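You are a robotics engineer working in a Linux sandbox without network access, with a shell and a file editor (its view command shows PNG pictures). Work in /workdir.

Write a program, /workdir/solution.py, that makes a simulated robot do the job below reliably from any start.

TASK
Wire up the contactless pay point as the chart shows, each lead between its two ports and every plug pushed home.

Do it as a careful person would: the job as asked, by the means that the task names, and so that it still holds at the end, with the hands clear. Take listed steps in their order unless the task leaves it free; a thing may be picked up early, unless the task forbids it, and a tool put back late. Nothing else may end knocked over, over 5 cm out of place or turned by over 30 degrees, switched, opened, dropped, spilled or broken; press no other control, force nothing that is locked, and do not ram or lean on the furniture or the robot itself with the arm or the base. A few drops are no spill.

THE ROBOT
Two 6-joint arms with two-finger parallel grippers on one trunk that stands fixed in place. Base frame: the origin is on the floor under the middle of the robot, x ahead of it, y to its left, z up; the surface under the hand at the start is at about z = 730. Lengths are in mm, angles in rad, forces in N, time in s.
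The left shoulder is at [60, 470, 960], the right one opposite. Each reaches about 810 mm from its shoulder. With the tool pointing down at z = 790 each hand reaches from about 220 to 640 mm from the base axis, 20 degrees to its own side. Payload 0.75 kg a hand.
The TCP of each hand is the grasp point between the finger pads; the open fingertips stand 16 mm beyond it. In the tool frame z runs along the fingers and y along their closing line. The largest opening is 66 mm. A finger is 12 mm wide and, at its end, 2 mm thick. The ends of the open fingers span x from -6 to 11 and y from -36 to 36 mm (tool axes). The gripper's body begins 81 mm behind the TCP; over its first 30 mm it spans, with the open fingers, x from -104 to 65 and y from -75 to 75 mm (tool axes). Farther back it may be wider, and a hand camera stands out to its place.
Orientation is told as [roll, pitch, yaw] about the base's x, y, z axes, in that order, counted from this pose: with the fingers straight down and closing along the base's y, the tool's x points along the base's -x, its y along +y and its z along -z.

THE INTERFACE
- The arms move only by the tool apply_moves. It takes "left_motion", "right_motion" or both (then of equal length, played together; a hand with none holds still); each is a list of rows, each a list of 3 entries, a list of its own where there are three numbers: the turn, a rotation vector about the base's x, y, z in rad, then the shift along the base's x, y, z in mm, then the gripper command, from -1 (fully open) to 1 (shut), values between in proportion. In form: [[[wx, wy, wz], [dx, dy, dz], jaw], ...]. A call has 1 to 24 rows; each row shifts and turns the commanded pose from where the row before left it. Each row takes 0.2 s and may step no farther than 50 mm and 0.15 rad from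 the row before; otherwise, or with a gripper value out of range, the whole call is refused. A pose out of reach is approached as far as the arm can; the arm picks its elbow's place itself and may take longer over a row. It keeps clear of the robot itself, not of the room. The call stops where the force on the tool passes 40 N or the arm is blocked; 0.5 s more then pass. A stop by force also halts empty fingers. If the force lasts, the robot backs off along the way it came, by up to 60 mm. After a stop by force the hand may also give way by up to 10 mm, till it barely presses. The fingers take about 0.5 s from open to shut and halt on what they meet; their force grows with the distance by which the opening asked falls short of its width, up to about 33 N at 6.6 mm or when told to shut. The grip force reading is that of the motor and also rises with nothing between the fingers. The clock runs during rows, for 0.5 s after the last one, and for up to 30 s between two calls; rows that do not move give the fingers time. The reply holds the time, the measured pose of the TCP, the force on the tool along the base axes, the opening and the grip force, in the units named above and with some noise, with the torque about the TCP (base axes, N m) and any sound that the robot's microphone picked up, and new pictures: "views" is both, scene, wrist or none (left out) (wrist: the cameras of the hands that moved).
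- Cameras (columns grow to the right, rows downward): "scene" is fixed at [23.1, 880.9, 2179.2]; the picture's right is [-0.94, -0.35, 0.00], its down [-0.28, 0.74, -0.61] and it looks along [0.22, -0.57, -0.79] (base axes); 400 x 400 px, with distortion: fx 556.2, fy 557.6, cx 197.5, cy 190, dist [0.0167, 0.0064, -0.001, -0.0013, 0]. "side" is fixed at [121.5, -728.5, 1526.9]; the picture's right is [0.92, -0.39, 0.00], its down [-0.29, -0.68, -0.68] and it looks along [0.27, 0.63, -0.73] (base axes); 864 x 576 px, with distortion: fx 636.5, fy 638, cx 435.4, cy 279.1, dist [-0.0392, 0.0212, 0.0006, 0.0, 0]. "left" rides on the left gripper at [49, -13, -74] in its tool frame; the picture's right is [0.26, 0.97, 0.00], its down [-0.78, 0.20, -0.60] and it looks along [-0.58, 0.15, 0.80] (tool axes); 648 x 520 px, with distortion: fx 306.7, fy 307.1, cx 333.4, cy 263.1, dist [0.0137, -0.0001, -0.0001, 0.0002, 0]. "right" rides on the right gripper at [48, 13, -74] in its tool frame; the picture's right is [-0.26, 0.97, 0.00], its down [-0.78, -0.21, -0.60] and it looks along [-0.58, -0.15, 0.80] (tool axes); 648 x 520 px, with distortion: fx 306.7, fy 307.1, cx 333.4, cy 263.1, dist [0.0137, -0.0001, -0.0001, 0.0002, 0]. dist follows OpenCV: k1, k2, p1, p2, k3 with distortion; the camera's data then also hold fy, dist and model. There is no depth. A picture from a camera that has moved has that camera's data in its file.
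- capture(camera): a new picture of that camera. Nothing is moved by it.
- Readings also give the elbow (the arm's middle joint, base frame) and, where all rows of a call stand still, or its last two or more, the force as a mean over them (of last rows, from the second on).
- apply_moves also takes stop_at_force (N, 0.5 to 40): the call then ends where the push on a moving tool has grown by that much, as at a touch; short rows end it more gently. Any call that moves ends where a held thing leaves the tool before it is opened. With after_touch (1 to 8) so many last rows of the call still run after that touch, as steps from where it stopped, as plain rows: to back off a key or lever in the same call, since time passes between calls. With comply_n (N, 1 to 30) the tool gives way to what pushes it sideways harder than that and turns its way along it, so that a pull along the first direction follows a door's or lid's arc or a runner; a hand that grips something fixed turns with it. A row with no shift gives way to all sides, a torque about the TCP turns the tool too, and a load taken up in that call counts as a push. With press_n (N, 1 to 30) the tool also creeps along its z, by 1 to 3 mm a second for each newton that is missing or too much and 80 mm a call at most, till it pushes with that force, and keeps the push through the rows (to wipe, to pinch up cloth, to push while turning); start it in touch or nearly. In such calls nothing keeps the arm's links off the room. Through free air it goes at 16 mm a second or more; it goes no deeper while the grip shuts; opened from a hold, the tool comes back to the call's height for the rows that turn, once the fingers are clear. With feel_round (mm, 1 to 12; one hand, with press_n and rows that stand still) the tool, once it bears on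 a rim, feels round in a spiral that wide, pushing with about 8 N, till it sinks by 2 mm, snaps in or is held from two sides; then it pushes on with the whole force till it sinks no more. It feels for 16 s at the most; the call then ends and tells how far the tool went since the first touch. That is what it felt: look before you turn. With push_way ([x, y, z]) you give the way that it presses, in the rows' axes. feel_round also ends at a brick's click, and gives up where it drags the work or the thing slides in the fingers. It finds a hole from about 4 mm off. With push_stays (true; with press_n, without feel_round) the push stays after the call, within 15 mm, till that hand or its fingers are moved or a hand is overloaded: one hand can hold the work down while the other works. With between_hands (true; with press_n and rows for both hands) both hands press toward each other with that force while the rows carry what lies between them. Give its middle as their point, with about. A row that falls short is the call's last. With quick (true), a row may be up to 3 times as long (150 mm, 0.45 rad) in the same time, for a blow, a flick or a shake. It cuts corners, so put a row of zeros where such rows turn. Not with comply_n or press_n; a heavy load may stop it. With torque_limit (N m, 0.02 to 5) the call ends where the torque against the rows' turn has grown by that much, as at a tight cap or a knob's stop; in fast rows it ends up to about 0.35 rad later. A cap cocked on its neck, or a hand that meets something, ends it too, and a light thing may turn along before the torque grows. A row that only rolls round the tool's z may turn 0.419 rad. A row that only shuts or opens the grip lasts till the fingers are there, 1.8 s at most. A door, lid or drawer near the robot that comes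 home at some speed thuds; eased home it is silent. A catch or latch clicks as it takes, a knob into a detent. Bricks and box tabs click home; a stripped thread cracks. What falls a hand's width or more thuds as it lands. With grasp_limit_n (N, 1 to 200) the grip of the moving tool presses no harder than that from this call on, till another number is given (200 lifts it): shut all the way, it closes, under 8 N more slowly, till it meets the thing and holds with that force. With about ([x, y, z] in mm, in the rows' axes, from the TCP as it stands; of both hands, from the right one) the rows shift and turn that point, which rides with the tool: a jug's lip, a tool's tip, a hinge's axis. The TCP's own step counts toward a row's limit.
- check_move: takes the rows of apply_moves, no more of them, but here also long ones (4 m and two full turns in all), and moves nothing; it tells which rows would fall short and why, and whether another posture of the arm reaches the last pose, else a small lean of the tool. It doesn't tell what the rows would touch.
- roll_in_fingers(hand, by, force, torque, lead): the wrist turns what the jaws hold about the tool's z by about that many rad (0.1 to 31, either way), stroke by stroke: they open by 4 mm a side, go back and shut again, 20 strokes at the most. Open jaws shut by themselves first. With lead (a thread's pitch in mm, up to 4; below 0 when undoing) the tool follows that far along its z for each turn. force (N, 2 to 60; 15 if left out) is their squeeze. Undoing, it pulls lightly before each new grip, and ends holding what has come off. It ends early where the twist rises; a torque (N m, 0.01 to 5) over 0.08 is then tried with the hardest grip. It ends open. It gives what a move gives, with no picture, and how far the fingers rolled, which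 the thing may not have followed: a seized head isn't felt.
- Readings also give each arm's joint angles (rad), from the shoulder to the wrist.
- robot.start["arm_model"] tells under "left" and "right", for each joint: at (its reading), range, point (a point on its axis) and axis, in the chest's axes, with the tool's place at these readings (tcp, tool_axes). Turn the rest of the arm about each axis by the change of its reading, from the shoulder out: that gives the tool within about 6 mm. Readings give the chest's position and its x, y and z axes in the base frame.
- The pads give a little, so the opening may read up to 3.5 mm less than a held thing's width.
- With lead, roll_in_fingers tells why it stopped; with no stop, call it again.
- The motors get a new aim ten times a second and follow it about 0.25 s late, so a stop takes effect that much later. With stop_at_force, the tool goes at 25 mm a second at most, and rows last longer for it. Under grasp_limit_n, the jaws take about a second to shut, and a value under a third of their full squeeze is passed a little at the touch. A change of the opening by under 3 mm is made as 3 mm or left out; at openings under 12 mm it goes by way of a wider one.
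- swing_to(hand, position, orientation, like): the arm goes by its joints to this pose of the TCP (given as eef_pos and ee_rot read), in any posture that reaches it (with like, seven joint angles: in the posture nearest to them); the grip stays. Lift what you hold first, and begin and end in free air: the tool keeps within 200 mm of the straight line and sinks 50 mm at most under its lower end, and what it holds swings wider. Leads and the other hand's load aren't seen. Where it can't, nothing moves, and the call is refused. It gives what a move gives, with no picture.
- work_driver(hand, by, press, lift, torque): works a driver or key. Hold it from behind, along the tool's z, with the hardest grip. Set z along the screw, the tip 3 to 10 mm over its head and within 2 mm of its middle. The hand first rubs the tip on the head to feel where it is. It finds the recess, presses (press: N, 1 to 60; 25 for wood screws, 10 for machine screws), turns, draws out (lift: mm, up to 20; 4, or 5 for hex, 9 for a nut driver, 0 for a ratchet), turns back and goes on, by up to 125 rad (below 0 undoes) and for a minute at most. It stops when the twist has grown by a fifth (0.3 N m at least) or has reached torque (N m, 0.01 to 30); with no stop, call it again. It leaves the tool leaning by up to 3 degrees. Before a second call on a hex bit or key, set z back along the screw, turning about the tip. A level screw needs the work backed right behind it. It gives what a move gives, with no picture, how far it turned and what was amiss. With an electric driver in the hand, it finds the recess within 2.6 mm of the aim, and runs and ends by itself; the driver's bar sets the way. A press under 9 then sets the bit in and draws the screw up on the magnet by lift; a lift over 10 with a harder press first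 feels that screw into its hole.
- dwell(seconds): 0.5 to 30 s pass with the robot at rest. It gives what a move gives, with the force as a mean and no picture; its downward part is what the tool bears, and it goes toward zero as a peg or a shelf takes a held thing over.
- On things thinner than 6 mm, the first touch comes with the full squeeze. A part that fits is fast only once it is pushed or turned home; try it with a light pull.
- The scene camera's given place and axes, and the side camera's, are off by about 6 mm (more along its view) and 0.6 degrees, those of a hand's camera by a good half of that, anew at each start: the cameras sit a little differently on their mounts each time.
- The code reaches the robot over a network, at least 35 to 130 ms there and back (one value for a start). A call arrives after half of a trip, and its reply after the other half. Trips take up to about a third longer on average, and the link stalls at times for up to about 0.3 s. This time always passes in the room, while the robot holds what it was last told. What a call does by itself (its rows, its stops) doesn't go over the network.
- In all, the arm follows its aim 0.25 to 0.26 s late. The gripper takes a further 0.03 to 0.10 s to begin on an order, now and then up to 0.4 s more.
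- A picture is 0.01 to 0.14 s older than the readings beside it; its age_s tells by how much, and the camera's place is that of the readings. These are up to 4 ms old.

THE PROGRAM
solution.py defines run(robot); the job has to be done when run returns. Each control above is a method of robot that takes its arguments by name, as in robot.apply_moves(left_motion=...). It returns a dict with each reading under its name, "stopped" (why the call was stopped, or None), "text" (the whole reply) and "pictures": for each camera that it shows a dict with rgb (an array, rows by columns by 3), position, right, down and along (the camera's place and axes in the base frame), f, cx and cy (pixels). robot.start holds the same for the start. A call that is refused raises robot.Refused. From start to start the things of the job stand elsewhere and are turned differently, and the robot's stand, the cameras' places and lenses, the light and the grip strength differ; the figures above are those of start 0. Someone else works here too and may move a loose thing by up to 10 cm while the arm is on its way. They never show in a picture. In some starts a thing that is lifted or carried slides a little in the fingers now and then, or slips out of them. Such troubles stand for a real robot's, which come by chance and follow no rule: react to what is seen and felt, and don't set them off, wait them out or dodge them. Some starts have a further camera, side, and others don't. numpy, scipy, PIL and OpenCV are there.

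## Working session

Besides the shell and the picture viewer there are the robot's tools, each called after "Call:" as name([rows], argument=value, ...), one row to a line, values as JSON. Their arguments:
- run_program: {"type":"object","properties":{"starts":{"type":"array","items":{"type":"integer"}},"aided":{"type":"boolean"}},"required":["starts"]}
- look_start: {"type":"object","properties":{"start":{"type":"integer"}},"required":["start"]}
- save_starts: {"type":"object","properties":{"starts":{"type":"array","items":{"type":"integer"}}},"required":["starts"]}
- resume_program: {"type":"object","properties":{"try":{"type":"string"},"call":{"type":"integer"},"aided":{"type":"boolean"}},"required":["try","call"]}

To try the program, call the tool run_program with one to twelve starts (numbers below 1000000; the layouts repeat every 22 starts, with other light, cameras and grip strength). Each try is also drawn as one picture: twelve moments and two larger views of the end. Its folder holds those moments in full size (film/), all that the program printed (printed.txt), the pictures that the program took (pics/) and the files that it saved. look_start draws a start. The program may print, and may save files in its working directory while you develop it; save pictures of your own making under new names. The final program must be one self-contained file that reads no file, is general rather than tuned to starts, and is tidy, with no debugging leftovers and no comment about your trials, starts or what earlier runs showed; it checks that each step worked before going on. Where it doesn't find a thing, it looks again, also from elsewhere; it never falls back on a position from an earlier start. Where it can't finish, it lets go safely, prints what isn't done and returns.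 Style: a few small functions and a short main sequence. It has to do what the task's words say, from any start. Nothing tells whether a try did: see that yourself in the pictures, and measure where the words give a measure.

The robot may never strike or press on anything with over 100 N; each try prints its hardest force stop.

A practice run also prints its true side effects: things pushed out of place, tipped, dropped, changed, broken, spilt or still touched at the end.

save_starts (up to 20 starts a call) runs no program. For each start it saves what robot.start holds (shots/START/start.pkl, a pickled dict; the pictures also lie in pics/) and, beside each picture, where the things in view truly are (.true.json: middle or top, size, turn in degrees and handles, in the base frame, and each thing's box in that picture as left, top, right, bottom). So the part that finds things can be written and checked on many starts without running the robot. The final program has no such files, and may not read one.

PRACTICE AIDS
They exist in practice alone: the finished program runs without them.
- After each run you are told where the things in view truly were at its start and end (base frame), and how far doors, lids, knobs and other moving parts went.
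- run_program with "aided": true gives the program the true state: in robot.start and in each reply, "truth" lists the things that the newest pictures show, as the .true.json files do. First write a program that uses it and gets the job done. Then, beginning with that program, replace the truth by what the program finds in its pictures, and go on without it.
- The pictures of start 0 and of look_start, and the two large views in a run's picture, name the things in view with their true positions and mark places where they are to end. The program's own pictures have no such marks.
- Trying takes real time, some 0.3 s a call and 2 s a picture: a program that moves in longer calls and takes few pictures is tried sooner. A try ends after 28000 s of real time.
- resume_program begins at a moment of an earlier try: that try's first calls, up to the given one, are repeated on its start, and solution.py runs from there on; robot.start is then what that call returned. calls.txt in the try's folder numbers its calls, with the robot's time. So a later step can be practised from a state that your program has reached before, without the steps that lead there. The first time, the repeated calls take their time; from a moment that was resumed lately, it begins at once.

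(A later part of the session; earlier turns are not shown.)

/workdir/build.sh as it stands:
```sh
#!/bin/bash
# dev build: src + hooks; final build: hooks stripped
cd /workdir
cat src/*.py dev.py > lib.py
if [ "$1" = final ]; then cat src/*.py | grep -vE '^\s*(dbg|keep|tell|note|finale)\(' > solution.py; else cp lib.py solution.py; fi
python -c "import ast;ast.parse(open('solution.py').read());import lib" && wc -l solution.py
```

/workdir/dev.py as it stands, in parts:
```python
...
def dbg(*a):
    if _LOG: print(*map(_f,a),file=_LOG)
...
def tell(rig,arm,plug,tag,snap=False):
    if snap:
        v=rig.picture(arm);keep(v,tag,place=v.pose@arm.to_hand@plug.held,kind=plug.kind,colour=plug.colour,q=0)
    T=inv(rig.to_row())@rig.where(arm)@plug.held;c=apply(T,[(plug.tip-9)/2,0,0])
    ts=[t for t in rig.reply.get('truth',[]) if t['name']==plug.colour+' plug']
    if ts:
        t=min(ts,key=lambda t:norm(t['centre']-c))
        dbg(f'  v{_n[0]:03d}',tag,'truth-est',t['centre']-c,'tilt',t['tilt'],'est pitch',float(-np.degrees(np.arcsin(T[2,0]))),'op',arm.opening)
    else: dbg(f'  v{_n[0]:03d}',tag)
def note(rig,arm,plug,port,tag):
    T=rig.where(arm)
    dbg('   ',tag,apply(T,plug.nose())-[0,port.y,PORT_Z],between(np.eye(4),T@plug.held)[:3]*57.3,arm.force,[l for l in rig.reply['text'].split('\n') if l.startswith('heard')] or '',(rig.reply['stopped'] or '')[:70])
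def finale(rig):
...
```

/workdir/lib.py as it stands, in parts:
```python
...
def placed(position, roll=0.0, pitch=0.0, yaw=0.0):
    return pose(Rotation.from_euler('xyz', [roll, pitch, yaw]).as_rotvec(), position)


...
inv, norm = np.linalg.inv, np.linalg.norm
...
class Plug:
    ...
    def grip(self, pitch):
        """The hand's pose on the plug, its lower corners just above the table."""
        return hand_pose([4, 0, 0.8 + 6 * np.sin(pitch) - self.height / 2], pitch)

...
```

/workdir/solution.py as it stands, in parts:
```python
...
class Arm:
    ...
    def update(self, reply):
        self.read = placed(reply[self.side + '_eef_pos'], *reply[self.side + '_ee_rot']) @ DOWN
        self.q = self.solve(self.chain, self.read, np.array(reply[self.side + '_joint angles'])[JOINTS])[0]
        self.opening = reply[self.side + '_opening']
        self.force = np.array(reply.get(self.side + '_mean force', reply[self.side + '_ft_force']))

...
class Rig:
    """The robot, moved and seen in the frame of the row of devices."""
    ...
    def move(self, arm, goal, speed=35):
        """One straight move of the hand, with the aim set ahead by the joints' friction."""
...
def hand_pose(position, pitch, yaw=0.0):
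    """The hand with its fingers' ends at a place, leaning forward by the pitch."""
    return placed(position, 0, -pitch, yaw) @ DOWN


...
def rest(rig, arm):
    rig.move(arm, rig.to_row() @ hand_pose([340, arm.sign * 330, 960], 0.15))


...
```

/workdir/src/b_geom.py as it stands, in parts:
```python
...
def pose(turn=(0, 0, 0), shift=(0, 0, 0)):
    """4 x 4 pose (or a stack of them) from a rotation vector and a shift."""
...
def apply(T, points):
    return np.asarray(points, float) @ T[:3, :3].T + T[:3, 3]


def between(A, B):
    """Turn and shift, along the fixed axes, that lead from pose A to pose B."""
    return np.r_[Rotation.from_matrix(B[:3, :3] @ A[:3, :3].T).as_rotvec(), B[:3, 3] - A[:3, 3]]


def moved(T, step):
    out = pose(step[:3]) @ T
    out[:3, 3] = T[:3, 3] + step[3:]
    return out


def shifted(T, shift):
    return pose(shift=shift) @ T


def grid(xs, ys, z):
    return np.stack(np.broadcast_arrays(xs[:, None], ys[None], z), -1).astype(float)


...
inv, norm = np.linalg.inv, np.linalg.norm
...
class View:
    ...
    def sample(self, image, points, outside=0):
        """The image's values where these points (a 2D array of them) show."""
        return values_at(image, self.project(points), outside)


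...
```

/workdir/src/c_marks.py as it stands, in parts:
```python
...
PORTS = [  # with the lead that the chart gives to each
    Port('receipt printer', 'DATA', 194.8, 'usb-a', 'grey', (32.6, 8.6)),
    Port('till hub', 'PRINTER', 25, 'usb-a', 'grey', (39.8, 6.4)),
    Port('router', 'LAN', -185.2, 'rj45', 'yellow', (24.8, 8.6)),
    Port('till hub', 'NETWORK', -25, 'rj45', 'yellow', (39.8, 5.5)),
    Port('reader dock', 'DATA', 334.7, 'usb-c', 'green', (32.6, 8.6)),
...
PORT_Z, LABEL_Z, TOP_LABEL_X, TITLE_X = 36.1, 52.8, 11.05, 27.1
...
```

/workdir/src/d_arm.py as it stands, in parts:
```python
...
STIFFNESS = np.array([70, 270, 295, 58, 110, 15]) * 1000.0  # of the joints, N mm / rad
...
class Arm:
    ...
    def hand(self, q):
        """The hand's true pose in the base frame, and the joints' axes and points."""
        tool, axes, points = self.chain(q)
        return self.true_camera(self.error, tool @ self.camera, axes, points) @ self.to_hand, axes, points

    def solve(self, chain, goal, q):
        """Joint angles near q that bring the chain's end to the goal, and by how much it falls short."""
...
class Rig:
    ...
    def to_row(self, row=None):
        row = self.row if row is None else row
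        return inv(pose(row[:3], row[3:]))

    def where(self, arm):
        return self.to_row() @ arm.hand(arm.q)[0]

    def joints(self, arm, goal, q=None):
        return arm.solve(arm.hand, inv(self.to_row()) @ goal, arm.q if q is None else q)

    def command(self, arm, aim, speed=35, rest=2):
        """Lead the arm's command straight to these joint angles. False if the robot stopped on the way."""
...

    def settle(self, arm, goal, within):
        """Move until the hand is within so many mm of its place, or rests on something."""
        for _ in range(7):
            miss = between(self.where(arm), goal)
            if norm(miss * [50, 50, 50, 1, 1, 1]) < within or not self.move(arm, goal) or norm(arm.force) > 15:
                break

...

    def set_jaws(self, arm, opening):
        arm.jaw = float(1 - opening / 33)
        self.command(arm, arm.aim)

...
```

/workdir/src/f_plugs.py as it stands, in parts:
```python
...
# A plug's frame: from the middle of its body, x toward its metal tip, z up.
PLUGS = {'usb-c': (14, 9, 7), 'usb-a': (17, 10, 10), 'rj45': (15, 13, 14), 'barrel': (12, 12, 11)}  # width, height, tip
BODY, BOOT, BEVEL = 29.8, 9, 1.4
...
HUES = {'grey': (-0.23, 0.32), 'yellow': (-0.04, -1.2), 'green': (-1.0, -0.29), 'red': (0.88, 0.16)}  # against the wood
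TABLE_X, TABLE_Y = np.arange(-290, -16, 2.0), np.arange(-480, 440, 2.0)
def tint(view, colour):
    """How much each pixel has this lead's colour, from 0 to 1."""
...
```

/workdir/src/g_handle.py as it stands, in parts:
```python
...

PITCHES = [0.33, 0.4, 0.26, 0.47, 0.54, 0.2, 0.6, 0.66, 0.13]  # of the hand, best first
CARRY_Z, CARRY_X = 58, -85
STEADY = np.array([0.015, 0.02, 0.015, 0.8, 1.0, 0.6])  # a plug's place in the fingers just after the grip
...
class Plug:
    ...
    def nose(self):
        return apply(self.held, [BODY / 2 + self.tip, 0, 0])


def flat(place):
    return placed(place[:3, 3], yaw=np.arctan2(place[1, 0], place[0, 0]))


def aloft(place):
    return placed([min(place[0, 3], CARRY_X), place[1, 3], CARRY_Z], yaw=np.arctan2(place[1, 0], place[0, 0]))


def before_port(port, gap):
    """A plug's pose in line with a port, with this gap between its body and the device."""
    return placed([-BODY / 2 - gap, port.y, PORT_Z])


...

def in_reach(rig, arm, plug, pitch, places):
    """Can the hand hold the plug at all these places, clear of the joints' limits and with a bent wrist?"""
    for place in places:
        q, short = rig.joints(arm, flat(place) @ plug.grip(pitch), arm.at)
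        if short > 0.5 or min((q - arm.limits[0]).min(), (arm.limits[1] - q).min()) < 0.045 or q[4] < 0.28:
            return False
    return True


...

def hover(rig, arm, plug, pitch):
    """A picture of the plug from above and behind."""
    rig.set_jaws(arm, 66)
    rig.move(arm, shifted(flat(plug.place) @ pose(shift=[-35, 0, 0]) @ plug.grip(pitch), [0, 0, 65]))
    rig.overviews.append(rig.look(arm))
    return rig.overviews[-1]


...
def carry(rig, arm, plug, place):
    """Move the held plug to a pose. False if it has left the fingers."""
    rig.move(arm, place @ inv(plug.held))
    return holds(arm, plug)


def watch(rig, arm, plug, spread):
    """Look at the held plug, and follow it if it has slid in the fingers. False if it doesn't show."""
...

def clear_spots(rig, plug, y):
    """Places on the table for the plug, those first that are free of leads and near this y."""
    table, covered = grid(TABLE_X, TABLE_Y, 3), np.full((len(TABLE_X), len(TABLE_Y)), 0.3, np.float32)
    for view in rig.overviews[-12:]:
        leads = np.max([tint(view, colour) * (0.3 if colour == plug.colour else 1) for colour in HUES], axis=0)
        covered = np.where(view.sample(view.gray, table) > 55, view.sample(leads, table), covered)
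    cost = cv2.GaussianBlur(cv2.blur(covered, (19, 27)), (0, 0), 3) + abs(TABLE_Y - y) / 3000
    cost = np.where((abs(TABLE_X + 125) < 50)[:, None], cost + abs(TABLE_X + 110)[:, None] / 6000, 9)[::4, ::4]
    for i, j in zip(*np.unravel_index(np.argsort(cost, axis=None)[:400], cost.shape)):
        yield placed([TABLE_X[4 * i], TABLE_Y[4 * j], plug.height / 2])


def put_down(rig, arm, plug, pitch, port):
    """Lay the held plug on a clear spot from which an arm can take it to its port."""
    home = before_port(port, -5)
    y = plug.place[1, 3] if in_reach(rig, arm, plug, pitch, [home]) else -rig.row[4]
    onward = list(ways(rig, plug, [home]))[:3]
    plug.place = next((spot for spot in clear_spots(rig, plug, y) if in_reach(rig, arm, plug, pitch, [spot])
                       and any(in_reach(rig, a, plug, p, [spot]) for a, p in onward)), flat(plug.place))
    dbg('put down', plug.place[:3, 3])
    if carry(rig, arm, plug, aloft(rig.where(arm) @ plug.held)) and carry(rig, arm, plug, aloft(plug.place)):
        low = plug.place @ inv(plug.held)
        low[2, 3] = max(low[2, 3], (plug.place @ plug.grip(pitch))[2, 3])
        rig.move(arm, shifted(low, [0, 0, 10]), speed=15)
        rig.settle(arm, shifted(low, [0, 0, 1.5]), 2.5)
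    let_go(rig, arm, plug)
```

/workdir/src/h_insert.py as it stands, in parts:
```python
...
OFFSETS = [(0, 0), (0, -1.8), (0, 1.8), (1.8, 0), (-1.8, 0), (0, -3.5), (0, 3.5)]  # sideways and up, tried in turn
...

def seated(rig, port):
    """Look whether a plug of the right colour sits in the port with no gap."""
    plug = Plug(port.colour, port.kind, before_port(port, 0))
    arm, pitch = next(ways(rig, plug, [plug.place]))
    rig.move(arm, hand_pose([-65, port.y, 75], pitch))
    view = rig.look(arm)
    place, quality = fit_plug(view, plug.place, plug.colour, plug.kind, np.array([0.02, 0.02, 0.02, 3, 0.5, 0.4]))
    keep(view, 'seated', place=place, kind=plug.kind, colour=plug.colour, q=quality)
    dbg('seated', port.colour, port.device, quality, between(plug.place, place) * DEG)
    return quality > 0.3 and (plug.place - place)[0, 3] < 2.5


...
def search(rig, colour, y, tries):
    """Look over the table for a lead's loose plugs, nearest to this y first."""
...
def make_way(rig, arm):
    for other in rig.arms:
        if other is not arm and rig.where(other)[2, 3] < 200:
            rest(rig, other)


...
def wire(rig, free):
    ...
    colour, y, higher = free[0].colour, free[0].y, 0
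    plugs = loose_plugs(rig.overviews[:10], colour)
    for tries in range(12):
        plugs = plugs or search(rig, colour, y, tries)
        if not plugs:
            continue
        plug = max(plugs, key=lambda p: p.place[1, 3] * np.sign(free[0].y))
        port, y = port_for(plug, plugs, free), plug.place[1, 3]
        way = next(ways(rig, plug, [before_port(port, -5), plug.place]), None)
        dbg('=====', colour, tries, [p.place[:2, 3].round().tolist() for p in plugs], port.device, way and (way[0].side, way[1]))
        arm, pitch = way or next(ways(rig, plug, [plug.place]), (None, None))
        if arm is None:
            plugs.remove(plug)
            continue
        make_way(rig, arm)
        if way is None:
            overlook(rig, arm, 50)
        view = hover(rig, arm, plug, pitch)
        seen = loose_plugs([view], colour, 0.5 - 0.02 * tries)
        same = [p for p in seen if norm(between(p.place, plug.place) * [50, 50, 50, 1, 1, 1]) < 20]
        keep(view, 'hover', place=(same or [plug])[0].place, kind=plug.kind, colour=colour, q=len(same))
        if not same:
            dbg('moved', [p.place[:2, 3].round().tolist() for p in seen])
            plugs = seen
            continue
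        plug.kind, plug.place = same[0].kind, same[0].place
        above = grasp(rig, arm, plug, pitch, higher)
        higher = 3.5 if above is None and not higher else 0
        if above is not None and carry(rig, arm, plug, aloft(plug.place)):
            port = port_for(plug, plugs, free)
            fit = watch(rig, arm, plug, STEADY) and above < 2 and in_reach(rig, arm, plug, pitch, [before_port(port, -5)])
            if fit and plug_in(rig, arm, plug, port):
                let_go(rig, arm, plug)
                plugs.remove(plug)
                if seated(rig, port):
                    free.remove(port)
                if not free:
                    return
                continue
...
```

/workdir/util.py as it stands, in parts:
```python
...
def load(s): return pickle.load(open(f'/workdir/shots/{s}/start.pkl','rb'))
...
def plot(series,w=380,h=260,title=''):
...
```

```bash
cd /workdir && cat runs/011_start3/dev.txt | grep -vE '^    (15|11|8|5|F4|F8|F16|F24) ' | cut -c1-170 | awk '/=====/{n++} n>=5' | head -120
```

```text
===== green 0 [[-75.0, 376.0], [-46.0, 263.0]] reader dock ('left', 0.33)
down [-0.2 -0.1 -0.2 0.3 -0.4 0.1] [-4.9 2.6 4.5]
grip green usb-c 0.96 -0.97 -0.35 12.90 14
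  v031 gripped truth-est [9.5 -5.2 0.5] tilt 90 est pitch 0.33 op 12.90
watch 0.80 0.84 [-0.2 0.4 0.4 1.0 0.3 0.2] [-0.4 1.0 0.4 1.0 0.3 0.3] 0
  v032 watched truth-est [9.2 -5.3 -0.8] tilt 90 est pitch 0.82 op 12.90
watch 0.60 0.78 [0.0 0.0 0.0 0.0 0.0 -0.0] [-0.0 0.1 0.5 0.7 0.3 -0.6] 3
  v033 watched truth-est [8.5 -5.6 -0.0] tilt 90 est pitch 0.21 op 12.90
watch 0.61 0.76 [0.0 0.0 0.0 -0.0 0.0 -0.0] [-0.1 0.7 0.5 0.9 0.3 -0.9] 3
  v034 watched truth-est [8.9 -5.9 0.1] tilt 91 est pitch 0.12 op 12.90
    2 [-2.2 0.6 -0.6] [0.0 -0.1 0.1] [-6.2 3.6 2.5]  
    -4 [1.7 -2.3 -1.7] [-0.2 0.1 -0.8] [-9.7 4.4 2.5]  
    F12 [2.1 -1.9 -2.6] [0.2 0.5 -2.4] [-23.4 6.8 5.3]  
    relax [1.7 -2.9 -2.8] [0.2 0.7 -2.6] [-6.0 3.0 1.6]  
OUTCOME green reader dock (0, 0) missed
  v035 stuck truth-est [8.8 -6.2 1.4] tilt 90 est pitch 0.90 op 12.90
watch 0.61 0.77 [0.0 0.0 0.0 -0.0 0.1 -0.0] [-0.1 0.7 0.1 1.0 0.3 -0.8] 4
  v036 watched truth-est [9.0 -6.3 0.3] tilt 91 est pitch -0.03 op 12.90
    2 [-2.4 -0.8 -2.3] [-0.2 0.4 -0.2] [-6.2 3.3 2.5]  
    -4 [1.7 -1.2 -2.9] [0.3 0.2 0.3] [-11.7 5.5 5.1]  
    F12 [2.1 -0.9 -2.8] [0.5 0.2 -0.0] [-20.3 4.8 4.5]  
    relax [1.6 -1.9 -2.9] [0.4 0.2 0.3] [-3.8 1.0 0.4]  
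OUTCOME green reader dock (0, -1.8) missed
  v037 stuck truth-est [8.9 -6.2 1.0] tilt 90 est pitch 0.34 op 12.90
watch 0.66 0.71 [0.0 0.0 0.0 0.0 0.0 -0.0] [-0.0 0.4 -0.0 1.0 0.2 -0.8] 3
  v038 watched truth-est [9.0 -5.8 0.3] tilt 91 est pitch 0.03 op 12.90
    2 [-1.8 -0.0 0.8] [-0.1 -0.1 0.2] [-6.4 3.7 2.2]  
    -4 [2.0 -0.2 0.3] [0.1 0.5 -0.3] [-8.8 4.4 3.6]  
    F12 [4.2 0.8 0.5] [0.9 0.7 -2.2] [-15.6 2.5 0.6]  
    F20 [5.4 1.2 0.3] [1.4 1.0 -3.8] [-27.6 4.1 1.0]  
    F28 [7.1 1.6 0.0] [1.9 1.1 -6.0] [-36.2 5.6 1.4]  
    relax [6.8 -0.2 -0.1] [1.8 1.3 -6.2] [0.8 -1.2 3.3]  
OUTCOME green reader dock (0, 1.8) jammed
  v039 stuck truth-est [8.7 -6.5 1.7] tilt 85 est pitch 1.54 op 12.90
watch 0.27 0.62 [-0.0 0.0 -0.0 -0.0 0.1 -0.0] [-0.1 6.5 -0.5 0.9 0.3 -0.7] 3
  v040 watched truth-est [7.9 -6.8 0.9] tilt 84 est pitch 6.80 op 12.90
    2 [-1.9 2.2 -0.1] [0.0 0.0 -0.1] [-6.6 3.8 2.2]  
    -4 [2.6 1.9 -1.0] [0.2 0.2 0.1] [-7.8 3.9 3.3]  
    F12 [4.8 2.1 -0.9] [0.8 -0.1 0.1] [-15.5 2.9 1.8]  
    F20 [8.5 2.2 -0.8] [1.4 -0.7 -1.2] [-19.0 1.3 -0.7] ['heard: snap'] 
    relax [8.5 0.9 -0.9] [1.2 -0.7 -1.3] [1.2 -1.2 -1.2]  
OUTCOME green reader dock (1.8, 0) home
seated green reader dock 0.90 [-0.1 0.4 -1.8 0.1 1.2 0.1]
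===== green 1 [[-46.0, 263.0]] till hub None
down [-0.1 -0.2 0.1 0.7 -0.4 0.6] [-5.3 5.5 3.4]
grip green usb-a 0.97 -0.84 -0.49 15.90 17
  v044 gripped truth-est [7.5 -7.1 1.9] tilt 90 est pitch 0.07 op 15.90
watch 0.81 0.82 [-0.5 0.6 0.0 -0.0 0.3 -0.1] [-0.4 0.8 0.1 -0.1 0.3 0.0] 1
  v045 watched truth-est [6.9 -6.5 1.2] tilt 90 est pitch 0.90 op 15.90
put down [-106.0 96.0 5.0]
===== green 2 [[-106.0, 96.0]] till hub ('right', 0.4)
moved [[-103.0, 98.0]]
===== green 3 [[-103.0, 98.0]] till hub None
down [0.0 0.0 0.1 -0.3 -0.6 -0.1] [3.6 -5.1 2.9]
grip green usb-a 1.00 0.71 0.08 15.90 17
  v049 gripped truth-est [5.6 -4.1 1.4] tilt 89 est pitch 0.39 op 15.90
watch 0.80 0.84 [0.6 1.0 0.2 0.5 0.2 -0.1] [1.1 1.7 -0.0 0.2 0.2 0.2] 5
  v050 watched truth-est [4.6 -4.7 1.3] tilt 87 est pitch 3.08 op 15.90
put down [-106.0 144.0 5.0]
===== green 4 [[-106.0, 144.0]] till hub ('right', 0.4)
down [11.2 9.0 14.1 -47.3 35.2 98.6] [8.4 14.4 -2.4]
grip green usb-c 0.54 67.31 -84.93 0.00 14
  v053 gripped truth-est [3.3 -51.8 -6.3] tilt 87 est pitch 11.04 op 0.00
===== green 5 [[-104.0, 144.0]] till hub None
down [-10.8 -0.5 0.2 -42.0 -48.6 160.7] [-4.3 0.6 17.3]
grip green usb-c 1.00 -0.25 -155.49 0.00 14
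  v056 gripped truth-est [31.6 69.1 -12.0] tilt 87 est pitch -5.16 op 0.00
===== green 6 [[-104.0, 145.0]] till hub None
down [-0.2 -0.4 -0.3 -1.2 -3.1 2.5] [-8.4 9.0 10.5]
grip green usb-c 0.38 -0.54 -1.78 0.00 14
  v059 gripped truth-est [64.9 -44.8 2.8] tilt 88 est pitch -0.36 op 0.00
===== green 7 [[-102.0, 143.0]] till hub None
moved [[-53.0, 97.0]]
===== green 8 [[-53.0, 97.0]] till hub None
down [-0.0 0.1 -0.1 -0.1 0.1 2.2] [9.2 -11.3 -3.3]
grip green usb-a 1.00 0.31 -1.69 15.90 17
  v063 gripped truth-est [5.0 -5.5 1.9] tilt 88 est pitch 0.39 op 15.90
watch 0.77 0.61 [0.6 1.2 -0.1 0.9 -0.0 0.1] [-1.8 -3.0 -0.6 0.6 -0.0 1.4] 3
  v064 watched truth-est [3.8 -5.3 2.1] tilt 89 est pitch 1.41 op 15.90
put down [-114.0 96.0 5.0]
===== green 9 [[-114.0, 96.0]] till hub ('right', 0.4)
moved [[-113.0, 97.0]]
===== green 10 [[-113.0, 97.0]] till hub None
down [0.1 0.1 0.2 -0.2 0.9 -0.0] [-6.0 8.5 5.0]
grip green usb-a 0.98 -0.44 0.25 15.90 17
  v068 gripped truth-est [5.2 -4.8 2.7] tilt 88 est pitch 0.16 op 15.90
watch 0.82 0.80 [1.2 1.8 0.0 0.9 -0.3 -0.1] [2.0 2.7 0.1 0.5 -0.1 0.4] 8
  v069 watched truth-est [3.9 -5.2 1.3] tilt 87 est pitch 3.00 op 15.90
put down [-82.0 128.0 5.0]
===== green 11 [[-82.0, 128.0]] till hub ('right', 0.4)
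down [7.4 -3.8 1.2 -7.2 -3.2 84.8] [9.3 14.6 -2.7]
grip green usb-c 0.59 3.78 -84.53 0.00 14
  v072 gripped truth-est [4.6 -12.7 1.0] tilt 87 est pitch -1.14 op 0.00
===== red 0 [[-135.0, -220.0], [-133.0, -335.0]] battery pack ('right', 0.13)
moved []
===== red 1 [[-134.0, -336.0], [-135.0, -220.0]] battery pack ('right', 0.13)
down [-0.2 0.3 0.6 -1.5 1.0 -0.3] [-8.7 -0.8 15.8]
grip red barrel 0.94 0.63 0.47 10.90 12
  v076 gripped truth-est [-0.5 -5.1 3.2] tilt 90 est pitch 0.27 op 10.90
watch 0.81 0.82 [-0.0 0.0 -0.9 1.1 0.1 0.1] [0.1 0.3 -1.0 1.2 0.1 0.0] 0
  v077 watched truth-est [-2.4 -5.4 2.9] tilt 91 est pitch -0.16 op 10.90
watch 0.65 0.66 [0.0 0.0 0.0 -0.0 0.0 -0.0] [0.3 1.0 -0.2 0.1 -0.0 -0.2] 5
  v078 watched truth-est [-1.2 -6.1 3.8] tilt 90 est pitch 0.19 op 10.90
watch 0.49 0.59 [0.0 0.0 -0.0 -0.0 -0.1 -0.0] [0.3 3.4 -0.8 -0.1 -0.0 0.2] 4
  v079 watched truth-est [-1.7 -6.5 3.8] tilt 90 est pitch 0.17 op 10.90
    2 [-2.3 -0.4 -1.6] [-0.1 0.0 0.1] [-7.2 -0.4 1.9]  
    -4 [2.1 0.1 -2.0] [-0.1 0.8 -0.2] [-9.1 -0.7 2.4]  
    F12 [5.1 0.5 -0.6] [0.4 1.1 -1.5] [-16.3 0.2 -1.7]  
    F20 [8.4 0.1 -1.2] [1.2 0.8 -3.3] [-24.0 -0.3 -3.4]  
    relax [9.3 0.2 -0.8] [1.5 0.8 -3.1] [-6.7 -0.4 -1.9]  
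OUTCOME red battery pack (0, 0) home
seated red battery pack 0.65 [0.5 0.0 -0.4 -0.8 0.8 -0.0]
===== red 2 [[-135.0, -220.0]] till hub ('right', 0.26)
down [0.1 0.1 -0.3 0.6 -0.7 0.2] [-0.4 -0.9 3.3]
grip red barrel 0.86 -0.25 -0.32 10.90 12
  v083 gripped truth-est [-0.1 -5.2 2.6] tilt 90 est pitch 0.55 op 10.90
watch 0.64 0.63 [0.4 0.0 -0.2 -0.1 -0.2 0.3] [0.2 1.0 -0.3 -0.4 -0.1 0.7] 0
  v084 watched truth-est [-0.7 -4.1 2.2] tilt 92 est pitch -1.17 op 10.90
watch 0.71 0.74 [-0.0 0.0 0.0 0.0 -0.0 0.0] [-0.1 0.2 0.1 -0.1 0.0 0.1] 3
  v085 watched truth-est [1.8 -5.6 1.9] tilt 90 est pitch 0.70 op 10.90
```

```bash
cd /workdir && cat > exp.py <<'E'
def run(robot):
    rig=Rig(robot);arm=rig.arms[0];log=[]
    rig.row[:]=[0,0,0,0,0,730];rest(rig,rig.arms[1])
    def go(rows,tag,**kw):
        r=robot.apply_moves(left_motion=rows,**kw);arm.update(r)
        log.append(dict(tag=tag,rows=rows,q=arm.q,p=r['left_eef_pos'],rot=r['left_ee_rot'],t=r['clock'],f=arm.force,ja=r['left_joint angles']))
    Z=[[0,0,0],[0,0,0],-1]
    for y in (120,):
      for name,rows in (('3+2',[[[0,0,0],[3,0,0],-1],Z,Z]),('3',[[[0,0,0],[3,0,0],-1]]),('1x3',[[[0,0,0],[1,0,0],-1]]*3),('1',[[[0,0,0],[1,0,0],-1]]),('.3x10',[[[0,0,0],[.3,0,0],-1]]*10)):
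        arm.aim=arm.q;rig.move(arm,hand_pose([400,y,130],.33));rig.move(arm,hand_pose([400,y,130],.33))
        for i in range(22): go(rows,name)
      for i in range(8): go([Z],'still')
    _pk.dump(log,open('log.pkl','wb'))
E
cat src/*.py dev.py exp.py > solution.py
```

```text
(no output)
```

Call:
run_program(starts=[7], aided=true)

```text
start 7: the program ran to its end; ended at 172 s after 129 calls; force stops 0; side effects: none; picture: runs/012_start7/film.png
truly, at the start (base frame, mm): green lead middle [299.0, 365.0, 732.0]; green plug middle [416.0, 420.0, 734.0], turned -92.0 degrees; green plug middle [413.0, 304.0, 735.0], turned -92.0 degrees; grey lead middle [295.0, -19.0, 732.0]; grey plug middle [375.0, 87.0, 735.0], turned -62.0 degrees; grey plug middle [424.0, -18.0, 735.0], turned -67.0 degrees; yellow lead middle [294.0, -33.0, 734.0]; yellow plug middle [403.0, 40.0, 736.0], turned -81.0 degrees; yellow plug middle [421.0, -75.0, 736.0], turned -83.0 degrees; red lead middle [304.0, -317.0, 733.0]; red plug middle [371.0, -205.0, 736.0], turned -57.0 degrees; red plug middle [434.0, -302.0, 736.0], turned -57.0 degrees; wiring chart middle [742.0, 40.0, 903.0], turned -92.0 degrees
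truly, at the end (base frame, mm): green lead middle [299.0, 365.0, 732.0]; green plug middle [416.0, 420.0, 734.0], turned -92.0 degrees; green plug middle [413.0, 304.0, 735.0], turned -92.0 degrees; grey lead middle [295.0, -19.0, 732.0]; grey plug middle [375.0, 87.0, 735.0], turned -62.0 degrees; grey plug middle [424.0, -18.0, 735.0], turned -67.0 degrees; yellow lead middle [294.0, -33.0, 734.0]; yellow plug middle [403.0, 40.0, 736.0], turned -81.0 degrees; yellow plug middle [421.0, -75.0, 736.0], turned -83.0 degrees; red lead middle [304.0, -317.0, 733.0]; red plug middle [371.0, -205.0, 736.0], turned -57.0 degrees; red plug middle [434.0, -302.0, 736.0], turned -57.0 degrees; column middle [355.0, -435.0, 743.0], turned -90.0 degrees; wiring chart middle [742.0, 40.0, 903.0], turned -92.0 degrees; bell foot middle [440.0, -475.0, 738.0], turned -90.0 degrees; sea disc middle [350.0, -515.0, 736.0], turned -90.0 degrees
```

```bash
cd /workdir && cat > t22.py <<'E'
from vv import *
from util import plot
L=pickle.load(open(sorted(glob.glob('runs/012*/log.pkl'))[-1],'rb'))
ims=[]
for tag in dict.fromkeys(l['tag'] for l in L):
    S=[l for l in L if l['tag']==tag];P=np.array([l['p'] for l in S]);c=np.cumsum([sum(r[1][0] for r in l['rows']) for l in S])
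    E=P-P[0];E[:,0]-=c-c[0];n=np.arange(len(S))
    ims.append(plot([(n,E[:,k]) for k in range(3)],380,240,tag+' xyz'))
    Q=np.array([l['q'] for l in S]);dq=np.diff(Q,axis=0)*1000
    ims.append(plot([(n[1:],dq[:,k]) for k in range(5)],380,240,tag+' dq'))
montage(ims,4)
E
python t22.py
```

```text
(no output)
```

View /workdir/tmp/m1.png

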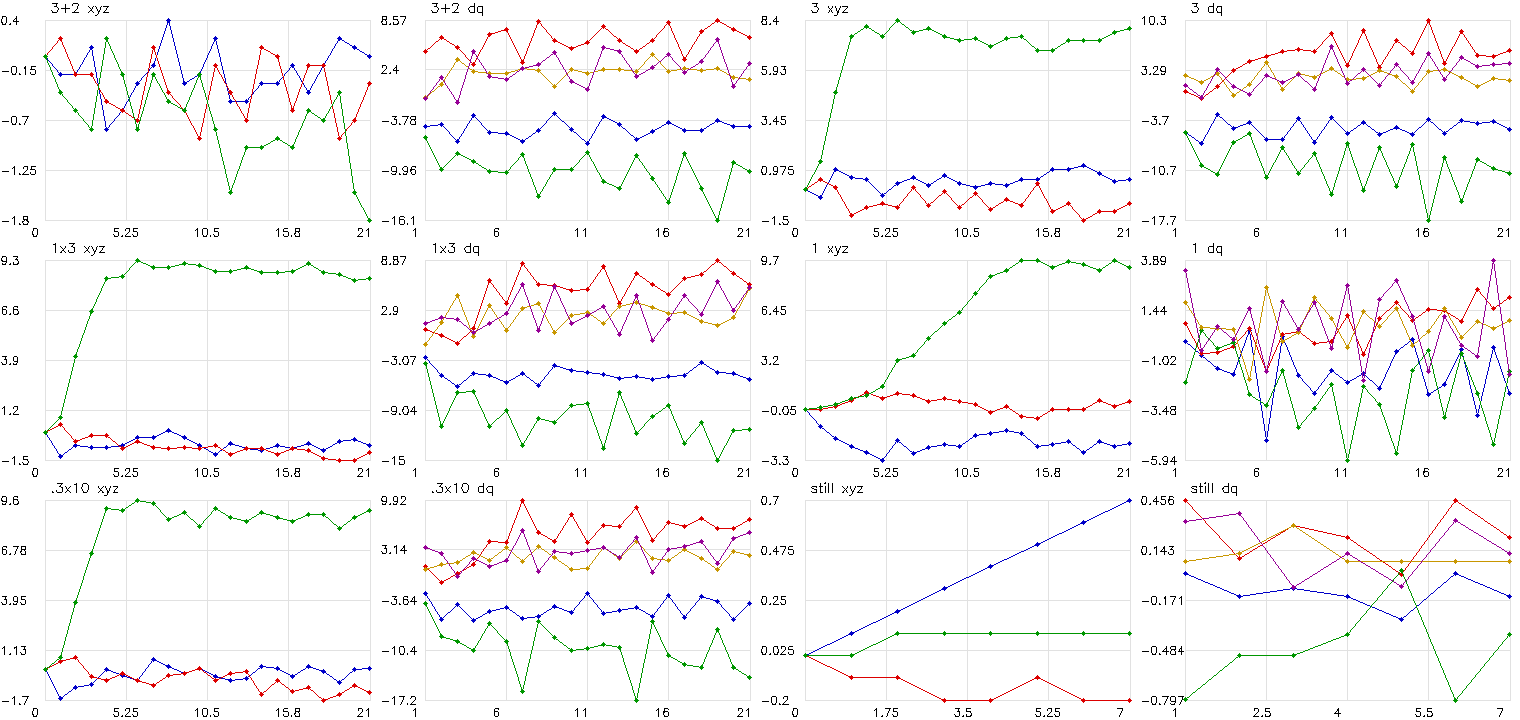

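```bash
cd /workdir && cat > t21.py <<'E'
from vv import *
from util import load
class R: pass
r=R();r.start=load(3);rig=Rig(r);rig.row[:]=[0,0,0,0,0,730]
arm=rig.arms[0]
P=Plug('red','barrel',None)
def info(x,y,z,yaw,p):
    q,s=rig.joints(arm,placed([x,y,z],yaw=yaw)@P.grip(p),arm.at)
    T,ax,pt=arm.hand(q);J=np.c_[ax,np.cross(ax,T[:3,3]-pt)].T
    F=np.linalg.solve(J.T,np.array([200,900,-1700,0,100,0]))[3:]
    return f'{q[1]:4.2f}/{q[2]:4.2f}/{min(norm(F),99):2.0f}' if s<.5 else '     -      '
print(' '*20,*[f'{p:12}' for p in(.26,.33,.4,.47,.54,.6,.66,.75,.85)])
for x,y,z,yaw in [(479,240,36,0),(479,70,36,0),(479,20,36,0),(479,0,36,0),(529,80,36,0),(529,30,36,0),(529,20,36,0),(529,0,36,0),(433,-40,5,0),(433,8,5,0),(400,0,5,0),(400,-30,5,0),(370,0,5,0),(370,-30,5,0)]:
    print(str((x,y,z,yaw)).ljust(20),*[info(x,y,z,yaw,p) for p in (.26,.33,.4,.47,.54,.6,.66,.75,.85)])
E
python t21.py; grep -E '=====|OUTCOME|seated|moved|put down|END' runs/011_start7/dev.txt | tail -22 | cut -c1-120;  grep -E '=====|OUTCOME|seated|moved|put down|END' runs/011_start3/dev.txt | head -22 | cut -c1-120; tail -1 runs/011_start3/dev.txt
```

```text
                             0.26         0.33          0.4         0.47         0.54          0.6         0.66         0.75         0.85
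(479, 240, 36, 0)    0.59/1.73/11 0.57/1.78/10 0.56/1.84/10 0.54/1.89/10 0.54/1.94/10 0.54/1.97/ 9 0.54/2.01/ 9 0.56/2.05/ 9 0.58/2.09/ 9
(479, 70, 36, 0)     0.91/1.09/17 0.88/1.17/16 0.86/1.23/15 0.84/1.29/14 0.83/1.34/13 0.82/1.38/13 0.82/1.41/13 0.82/1.46/12 0.83/1.50/12
(479, 20, 36, 0)     1.08/0.74/27 1.04/0.84/23 1.01/0.93/20 0.98/1.00/18 0.96/1.06/17 0.95/1.11/16 0.94/1.15/16 0.94/1.20/15 0.95/1.25/14
(479, 0, 36, 0)      1.21/0.50/49 1.13/0.65/32 1.09/0.76/26 1.05/0.85/23 1.03/0.92/20 1.02/0.98/19 1.01/1.02/18 1.00/1.08/17 1.00/1.13/16
(529, 80, 36, 0)     1.03/0.85/23 0.99/0.95/20 0.95/1.03/18 0.93/1.11/16 0.91/1.18/15 0.89/1.23/15 0.89/1.27/14 0.88/1.33/13 0.89/1.38/13
(529, 30, 36, 0)          -       1.21/0.49/49 1.14/0.66/32 1.09/0.78/25 1.06/0.87/22 1.04/0.93/20 1.02/0.99/19 1.01/1.06/17 1.01/1.12/16
(529, 20, 36, 0)          -            -       1.20/0.54/43 1.14/0.68/30 1.10/0.79/25 1.07/0.86/22 1.06/0.92/20 1.04/0.99/19 1.04/1.06/17
(529, 0, 36, 0)           -            -            -            -       1.21/0.57/39 1.17/0.67/31 1.14/0.75/26 1.12/0.84/23 1.11/0.91/20
(433, -40, 5, 0)          -            -       1.20/0.65/33 1.17/0.73/27 1.14/0.80/24 1.13/0.85/22 1.13/0.89/21 1.12/0.94/20 1.13/0.98/19
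(433, 8, 5, 0)       1.04/0.93/20 1.02/1.00/19 1.00/1.06/17 0.98/1.12/16 0.97/1.16/16 0.97/1.20/15 0.97/1.23/15 0.97/1.26/14 0.99/1.29/14
(400, 0, 5, 0)       1.00/1.03/18 0.97/1.09/17 0.96/1.14/16 0.95/1.18/15 0.94/1.22/15 0.94/1.25/14 0.94/1.28/14 0.95/1.31/14 0.97/1.33/13
(400, -30, 5, 0)     1.11/0.79/25 1.08/0.86/22 1.06/0.93/20 1.05/0.98/19 1.04/1.02/18 1.03/1.06/17 1.03/1.09/17 1.04/1.12/16 1.06/1.14/16
(370, 0, 5, 0)       0.94/1.15/16 0.92/1.20/15 0.91/1.24/15 0.91/1.27/14 0.90/1.31/14 0.91/1.33/14 0.91/1.35/13 0.92/1.37/13 0.95/1.39/13
(370, -30, 5, 0)     1.04/0.94/20 1.02/0.99/19 1.01/1.04/18 1.00/1.08/17 0.99/1.12/16 0.99/1.15/16 0.99/1.17/15 1.01/1.19/15 1.03/1.21/15
OUTCOME yellow till hub (0, 3.5) jammed
put down [-114.0 56.0 6.5]
===== yellow 6 [[-114.0, 56.0]] till hub ('left', 0.33)
moved [[-134.0, 88.0]]
===== yellow 7 [[-134.0, 88.0]] till hub ('left', 0.33)
OUTCOME yellow till hub (0, 0) home
seated yellow till hub 0.69 [1.0 0.2 0.6 0.4 0.2 -0.0]
===== green 0 [[-76.0, 258.0], [-72.0, 374.0]] reader dock ('left', 0.2)
OUTCOME green reader dock (0, 0) home
seated green reader dock 0.92 [-0.1 0.1 -1.4 -0.1 0.5 0.1]
===== green 1 [[-76.0, 258.0]] till hub ('left', 0.26)
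OUTCOME green till hub (0, 0) home
seated green till hub 0.93 [1.2 -0.3 0.3 -1.4 0.3 -0.2]
===== red 0 [[-119.0, -250.0], [-56.0, -347.0]] battery pack ('right', 0.26)
OUTCOME red battery pack (0, 0) home
seated red battery pack 0.69 [-0.3 0.1 0.0 -1.4 -0.1 -0.0]
===== red 1 [[-119.0, -250.0]] till hub ('right', 0.26)
moved [[-120.0, -248.0]]
===== red 2 [[-120.0, -248.0]] till hub ('right', 0.33)
OUTCOME red till hub (0, 0) home
seated red till hub 0.86 [-0.8 -0.2 -0.2 -0.4 -0.1 -0.0]
END 761.90 56.18
===== grey 0 [[-121.0, 38.0], [-84.0, 149.0]] receipt printer ('left', 0.33)
OUTCOME grey receipt printer (0, 0) home
seated grey receipt printer 0.96 [-0.1 0.1 -1.0 -1.0 0.9 0.1]
===== grey 1 [[-121.0, 38.0]] till hub ('right', 0.33)
OUTCOME grey till hub (0, 0) home
seated grey till hub 0.90 [-0.3 -0.3 -1.0 -1.1 -0.2 -0.1]
===== yellow 0 [[-110.0, -167.0], [-99.0, -52.0]] router ('right', 0.33)
OUTCOME yellow router (0, 0) home
seated yellow router 0.85 [0.9 0.3 -0.2 -0.6 -0.1 0.0]
===== yellow 1 [[-99.0, -52.0]] till hub ('right', 0.33)
OUTCOME yellow till hub (0, 0) home
seated yellow till hub 0.66 [0.0 -0.2 -1.1 0.6 0.8 -0.0]
===== green 0 [[-75.0, 376.0], [-46.0, 263.0]] reader dock ('left', 0.33)
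OUTCOME green reader dock (0, 0) missed
OUTCOME green reader dock (0, -1.8) missed
OUTCOME green reader dock (0, 1.8) jammed
OUTCOME green reader dock (1.8, 0) home
seated green reader dock 0.90 [-0.1 0.4 -1.8 0.1 1.2 0.1]
===== green 1 [[-46.0, 263.0]] till hub None
put down [-106.0 96.0 5.0]
===== green 2 [[-106.0, 96.0]] till hub ('right', 0.4)
moved [[-103.0, 98.0]]
END 668.00 48.00
```

```bash
cd /workdir && cat > ed.py <<'E'
def sub(f,a,b):
    f='/workdir/src/'+f if '/' not in f and f!='dev.py' else f
    s=open(f).read();assert s.count(a)==1,(f,s.count(a),a);open(f,'w').write(s.replace(a,b))
def cut(f,a,b,new):
    f='/workdir/src/'+f
    s=open(f).read();i=s.index(a);j=s.index(b,i+1) if b else len(s);open(f,'w').write(s[:i]+new+s[j:])
E
python - <<'E'
from ed import *
sub('f_plugs.py',"{'usb-c': (14, 9, 7), 'usb-a': (17, 10, 10), 'rj45': (15, 13, 14), 'barrel': (12, 12, 11)}","{'usb-c': (14, 9, 6), 'usb-a': (17, 10, 9), 'rj45': (15, 13, 13), 'barrel': (12, 12, 10)}")
cut('d_arm.py','    def settle(','    def set_jaws','''    def nudge(self, arm, shift):
        """A small step on along the way that the hand has been going, its friction already taken up."""
        return self.command(arm, arm.aim + self.joints(arm, shifted(self.where(arm), shift))[0] - arm.q)

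    def settle(self, arm, goal, within):
        """Move until the hand is within so many mm of its place, or rests on something."""
        for _ in range(7):
            if apart(self.where(arm), goal) < within or not self.move(arm, goal) or arm.force[2] > 8:
                break

    def press(self, arm, lag, goal, point, force):
        """Push toward the devices at this point of the hand: each joint's aim leads by its lag and its give."""
        q = self.joints(arm, goal)[0]
        T, axes, points = arm.hand(q)
        torque = np.cross(axes, apply(T, point) - points) @ self.to_row()[0, :3] * force
        return self.command(arm, q + lag + torque / STIFFNESS)

''')
sub('b_geom.py','def moved(','''def apart(A, B):
    """Distance between two poses; a turn counts as at the end of a 50 mm lever."""
    return norm(between(A, B) * [50, 50, 50, 1, 1, 1])


def moved(''')
sub('g_handle.py','PITCHES = [0.33, 0.4, 0.26, 0.47, 0.54, 0.2, 0.6, 0.66, 0.13]  # of the hand, best first','PITCHES = [0.13, 0.2, 0.26, 0.33, 0.4, 0.47, 0.54, 0.6, 0.66]  # by which the hand may lean forward')
cut('g_handle.py','def in_reach(','def hover','''def strain(rig, arm, plug, pitch, places):
    """How awkward it is to hold the plug at these places: a stretched elbow and a straight wrist count most."""
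    worst = 0
    for place in places:
        q, short = rig.joints(arm, flat(place) @ plug.grip(pitch), arm.at)
        if short > 0.5 or min(*(q - arm.limits[0]), *(arm.limits[1] - q)) < 0.04 or q[2] < 0.7 or q[4] < 0.22:
            return np.inf
        worst = max(worst, (1.3 - q[2]) / 0.15, (0.45 - q[4]) / 0.15)
    return worst ** 2 + ((pitch - 0.35) / 0.17) ** 2


def ways(rig, plug, places):
    """The arms and pitches with which the plug can be held at all these places, the easiest first."""
    strains = {(arm, pitch): strain(rig, arm, plug, pitch, places) for arm in rig.arms for pitch in PITCHES}
    return sorted((way for way in strains if strains[way] < np.inf), key=strains.get)


''')
cut('g_handle.py','def clear_spots(','    if carry(rig, arm, plug, aloft(rig','''def clear_spots(rig, plug, x, y):
    """Places on the table for the plug, those first that are free of leads and near this one."""
    table, covered = grid(TABLE_X, TABLE_Y, 3), np.full((len(TABLE_X), len(TABLE_Y)), 0.3, np.float32)
    for view in rig.overviews[-12:]:
        leads = np.max([tint(view, colour) * (0.3 if colour == plug.colour else 1) for colour in HUES], axis=0)
        covered = np.where(view.sample(view.gray, table) > 55, view.sample(leads, table), covered)
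    cost = cv2.GaussianBlur(cv2.blur(covered, (19, 27)), (0, 0), 3) + norm(table[..., :2] - [x, y], axis=2) / 2000
    cost[(TABLE_X > -75) | (TABLE_X < 320 - rig.row[3])] = np.inf
    for i, j in zip(*np.unravel_index(np.argsort(cost[::4, ::4], axis=None)[:250], cost[::4, ::4].shape)):
        yield placed([TABLE_X[4 * i], TABLE_Y[4 * j], plug.height / 2])


def resting_place(rig, arm, plug, pitch, port):
    """A clear spot from which an arm can take the plug to its port, even if its lead swings it round a little."""
    onward = ways(rig, plug, [before_port(port, -5)])
    onward = [way for way in onward if way[0] is arm] or onward
    other = onward[0][0]
    near = (-110, plug.place[1, 3]) if other is arm else (355 - rig.row[3], other.sign * 25 - rig.row[4])
    for swing in (0.5, 0.25, 0):
        for spot in clear_spots(rig, plug, *near):
            swung = spot @ pose([0, 0, other.sign * swing])
            if strain(rig, arm, plug, pitch, [spot]) < 14 and any(strain(rig, a, plug, p, [swung]) < 14 for a, p in onward[:3]):
                return spot
    return flat(plug.place)


def put_down(rig, arm, plug, pitch, port):
    plug.place = resting_place(rig, arm, plug, pitch, port)
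    dbg('put down', plug.place[:3, 3])
''')
cut('h_insert.py','OFFSETS','def seated','''OFFSETS = [(0, 0), (0, 0), (0, 1.6), (0, -1.6), (1.8, 0), (-1.8, 0), (0, 3.2), (0, -3.2)]  # sideways and up, in turn


def push_in(rig, arm, plug, line):
    """Lead the tip in along this line and press ever harder while it goes on. Tells how that ended, and how deep."""
    def tip():
        return apply(rig.where(arm), plug.nose()) - [0, *line[1:3, 3]]

    snaps, hand = rig.snaps, line @ inv(plug.held)
    for depth in (-16, -12, -9, -6, -3.5, -1.2, 2.2):
        lag = arm.aim - arm.q
        rig.nudge(arm, ([depth, 0, 0] - tip()) * [1, 0.5, 0.5])
        note(rig, arm, plug, line, depth)
    depths, outcome = [tip()[0]], 'jammed'
    for force in (*range(4, 36, 4), 0):
        over = rig.snaps > snaps or outcome == 'missed' or depths[-1] > plug.tip + 4 or rig.reply['stopped']
        goal = shifted(hand, apply(rig.where(arm), plug.nose()) - apply(hand, plug.nose()))
        if over or not force:
            break
        rig.press(arm, lag, goal, plug.nose(), force)
        note(rig, arm, plug, line, f'F{force}')
        depths.append(tip()[0])
        if force >= 12 and depths[-1] < 4 and depths[-1] - depths[-3] < 0.5:
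            outcome = 'missed'
    if not rig.reply['stopped']:
        rig.press(arm, lag - arm.slack, rig.where(arm), plug.nose(), 0)
        arm.slack = np.zeros(6)
    note(rig, arm, plug, line, 'relax')
    return 'home' if rig.snaps > snaps else outcome, depths[-1]


def plug_in(rig, arm, plug, port):
    """Carry the lifted plug to its port and push it home. False if it has to be taken anew."""
    if not all(carry(rig, arm, plug, place) for place in (aloft(before_port(port, 0)), before_port(port, plug.tip + 40))):
        return False
    watch(rig, arm, plug, STEADY / 10)
    for n, offset in enumerate(OFFSETS):
        line = shifted(before_port(port, plug.tip + 20), [0, *offset])
        if not carry(rig, arm, plug, line) or not watch(rig, arm, plug, STEADY / 10):
            return False
        outcome, depth = push_in(rig, arm, plug, line)
        dbg('OUTCOME', port.colour, port.device, offset, outcome, depth)
        if outcome == 'home':
            return True
        if outcome == 'missed' and n == 0:  # the touch tells how far the plug is from the camera
            ray = (rig.where(arm) @ inv(arm.to_hand) - rig.where(arm) @ plug.held)[:3, 3]
            plug.held = plug.held @ pose(shift=ray / ray[0] * np.clip(0.5 - depth, -2.5, 2.5) * 0.8)
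        tell(rig, arm, plug, 'stuck', True)
        rig.move(arm, shifted(rig.where(arm), [-depth - 32, 0, 0]), speed=8)
    return False


''')
sub('h_insert.py','arm, pitch = next(ways(rig, plug, [plug.place]))\n    rig.move','arm, pitch = ways(rig, plug, [plug.place])[0]\n    make_way(rig, arm)\n    rig.move')
sub('h_insert.py','way = next(ways(rig, plug, [before_port(port, -5), plug.place]), None)','way = next(iter(ways(rig, plug, [before_port(port, -5), plug.place])), None)')
sub('h_insert.py','next(ways(rig, plug, [plug.place]), (None, None))','next(iter(ways(rig, plug, [plug.place])), (None, None))')
sub('h_insert.py','norm(between(p.place, plug.place) * [50, 50, 50, 1, 1, 1]) < 20','apart(p.place, plug.place) < 15')
sub('h_insert.py','in_reach(rig, arm, plug, pitch, [before_port(port, -5)])','strain(rig, arm, plug, pitch, [before_port(port, -5)]) < np.inf')
sub('h_insert.py',"[p.place[:2, 3].round().tolist() for p in plugs]","[brief(p) for p in plugs]")
sub('h_insert.py',"[p.place[:2, 3].round().tolist() for p in seen]","[brief(p) for p in seen]")
sub('dev.py','def note(rig,arm,plug,port,tag)','def brief(p): return (round(p.place[0,3]),round(p.place[1,3]),round(np.degrees(np.arctan2(p.place[1,0],p.place[0,0]))),p.kind[-1])\ndef note(rig,arm,plug,line,tag)')
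sub('dev.py','[0,port.y,PORT_Z]','[0,min(PORTS,key=lambda p:abs(p.y-line[1,3])).y,PORT_Z]')
sub('dev.py','(plug.tip-9)/2','(plug.tip-10)/2')
E
./build.sh
cat > summ.py <<'E'
import sys,glob,re
for d in sorted(glob.glob(f'runs/{sys.argv[1]}*')):
    try: L=open(d+'/dev.txt').read().split('\n')
    except: continue
    print('##',d[5:],L[0][17:],L[-2][:30]);o=''
    for i,l in enumerate(L):
        if l.startswith('====='):
            if o: print(o)
            o=re.sub(r"[',\[\]]|till |receipt |reader | pack",'',l[6:])
        elif l.startswith('grip'): t=l.split();o+=f' |q{t[3]} up{t[5]}'+(f' OP{t[6]}' if not -2.6<float(t[6])-float(t[7])<.2 else '')
        elif l.startswith('    -1.2'): pre=re.search(r'\[\S+ (.*?)\]',l)[1]
        elif l.startswith('OUTCOME'):
            F=[x for x in L[max(i-12,0):i-1] if x.startswith('    ')][-1];t=l.split()
            o+=f' >{pre} {t[-2][:4]} {F.split()[0]}'+re.search(r'\[.*?\]',F)[0]+('STOP' if 'stopped' in F else '')
        elif l.startswith('seated'): o+=' S'+re.search(r'(\d\.\d\d) \[',l)[1]+'/'+l.split()[-3]
        elif l.startswith(('moved','put','LOST','SLID','!')): o+=' '+re.sub(r"[',]",'',l)
    print(o)
E
```

```text
1070 solution.py
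```

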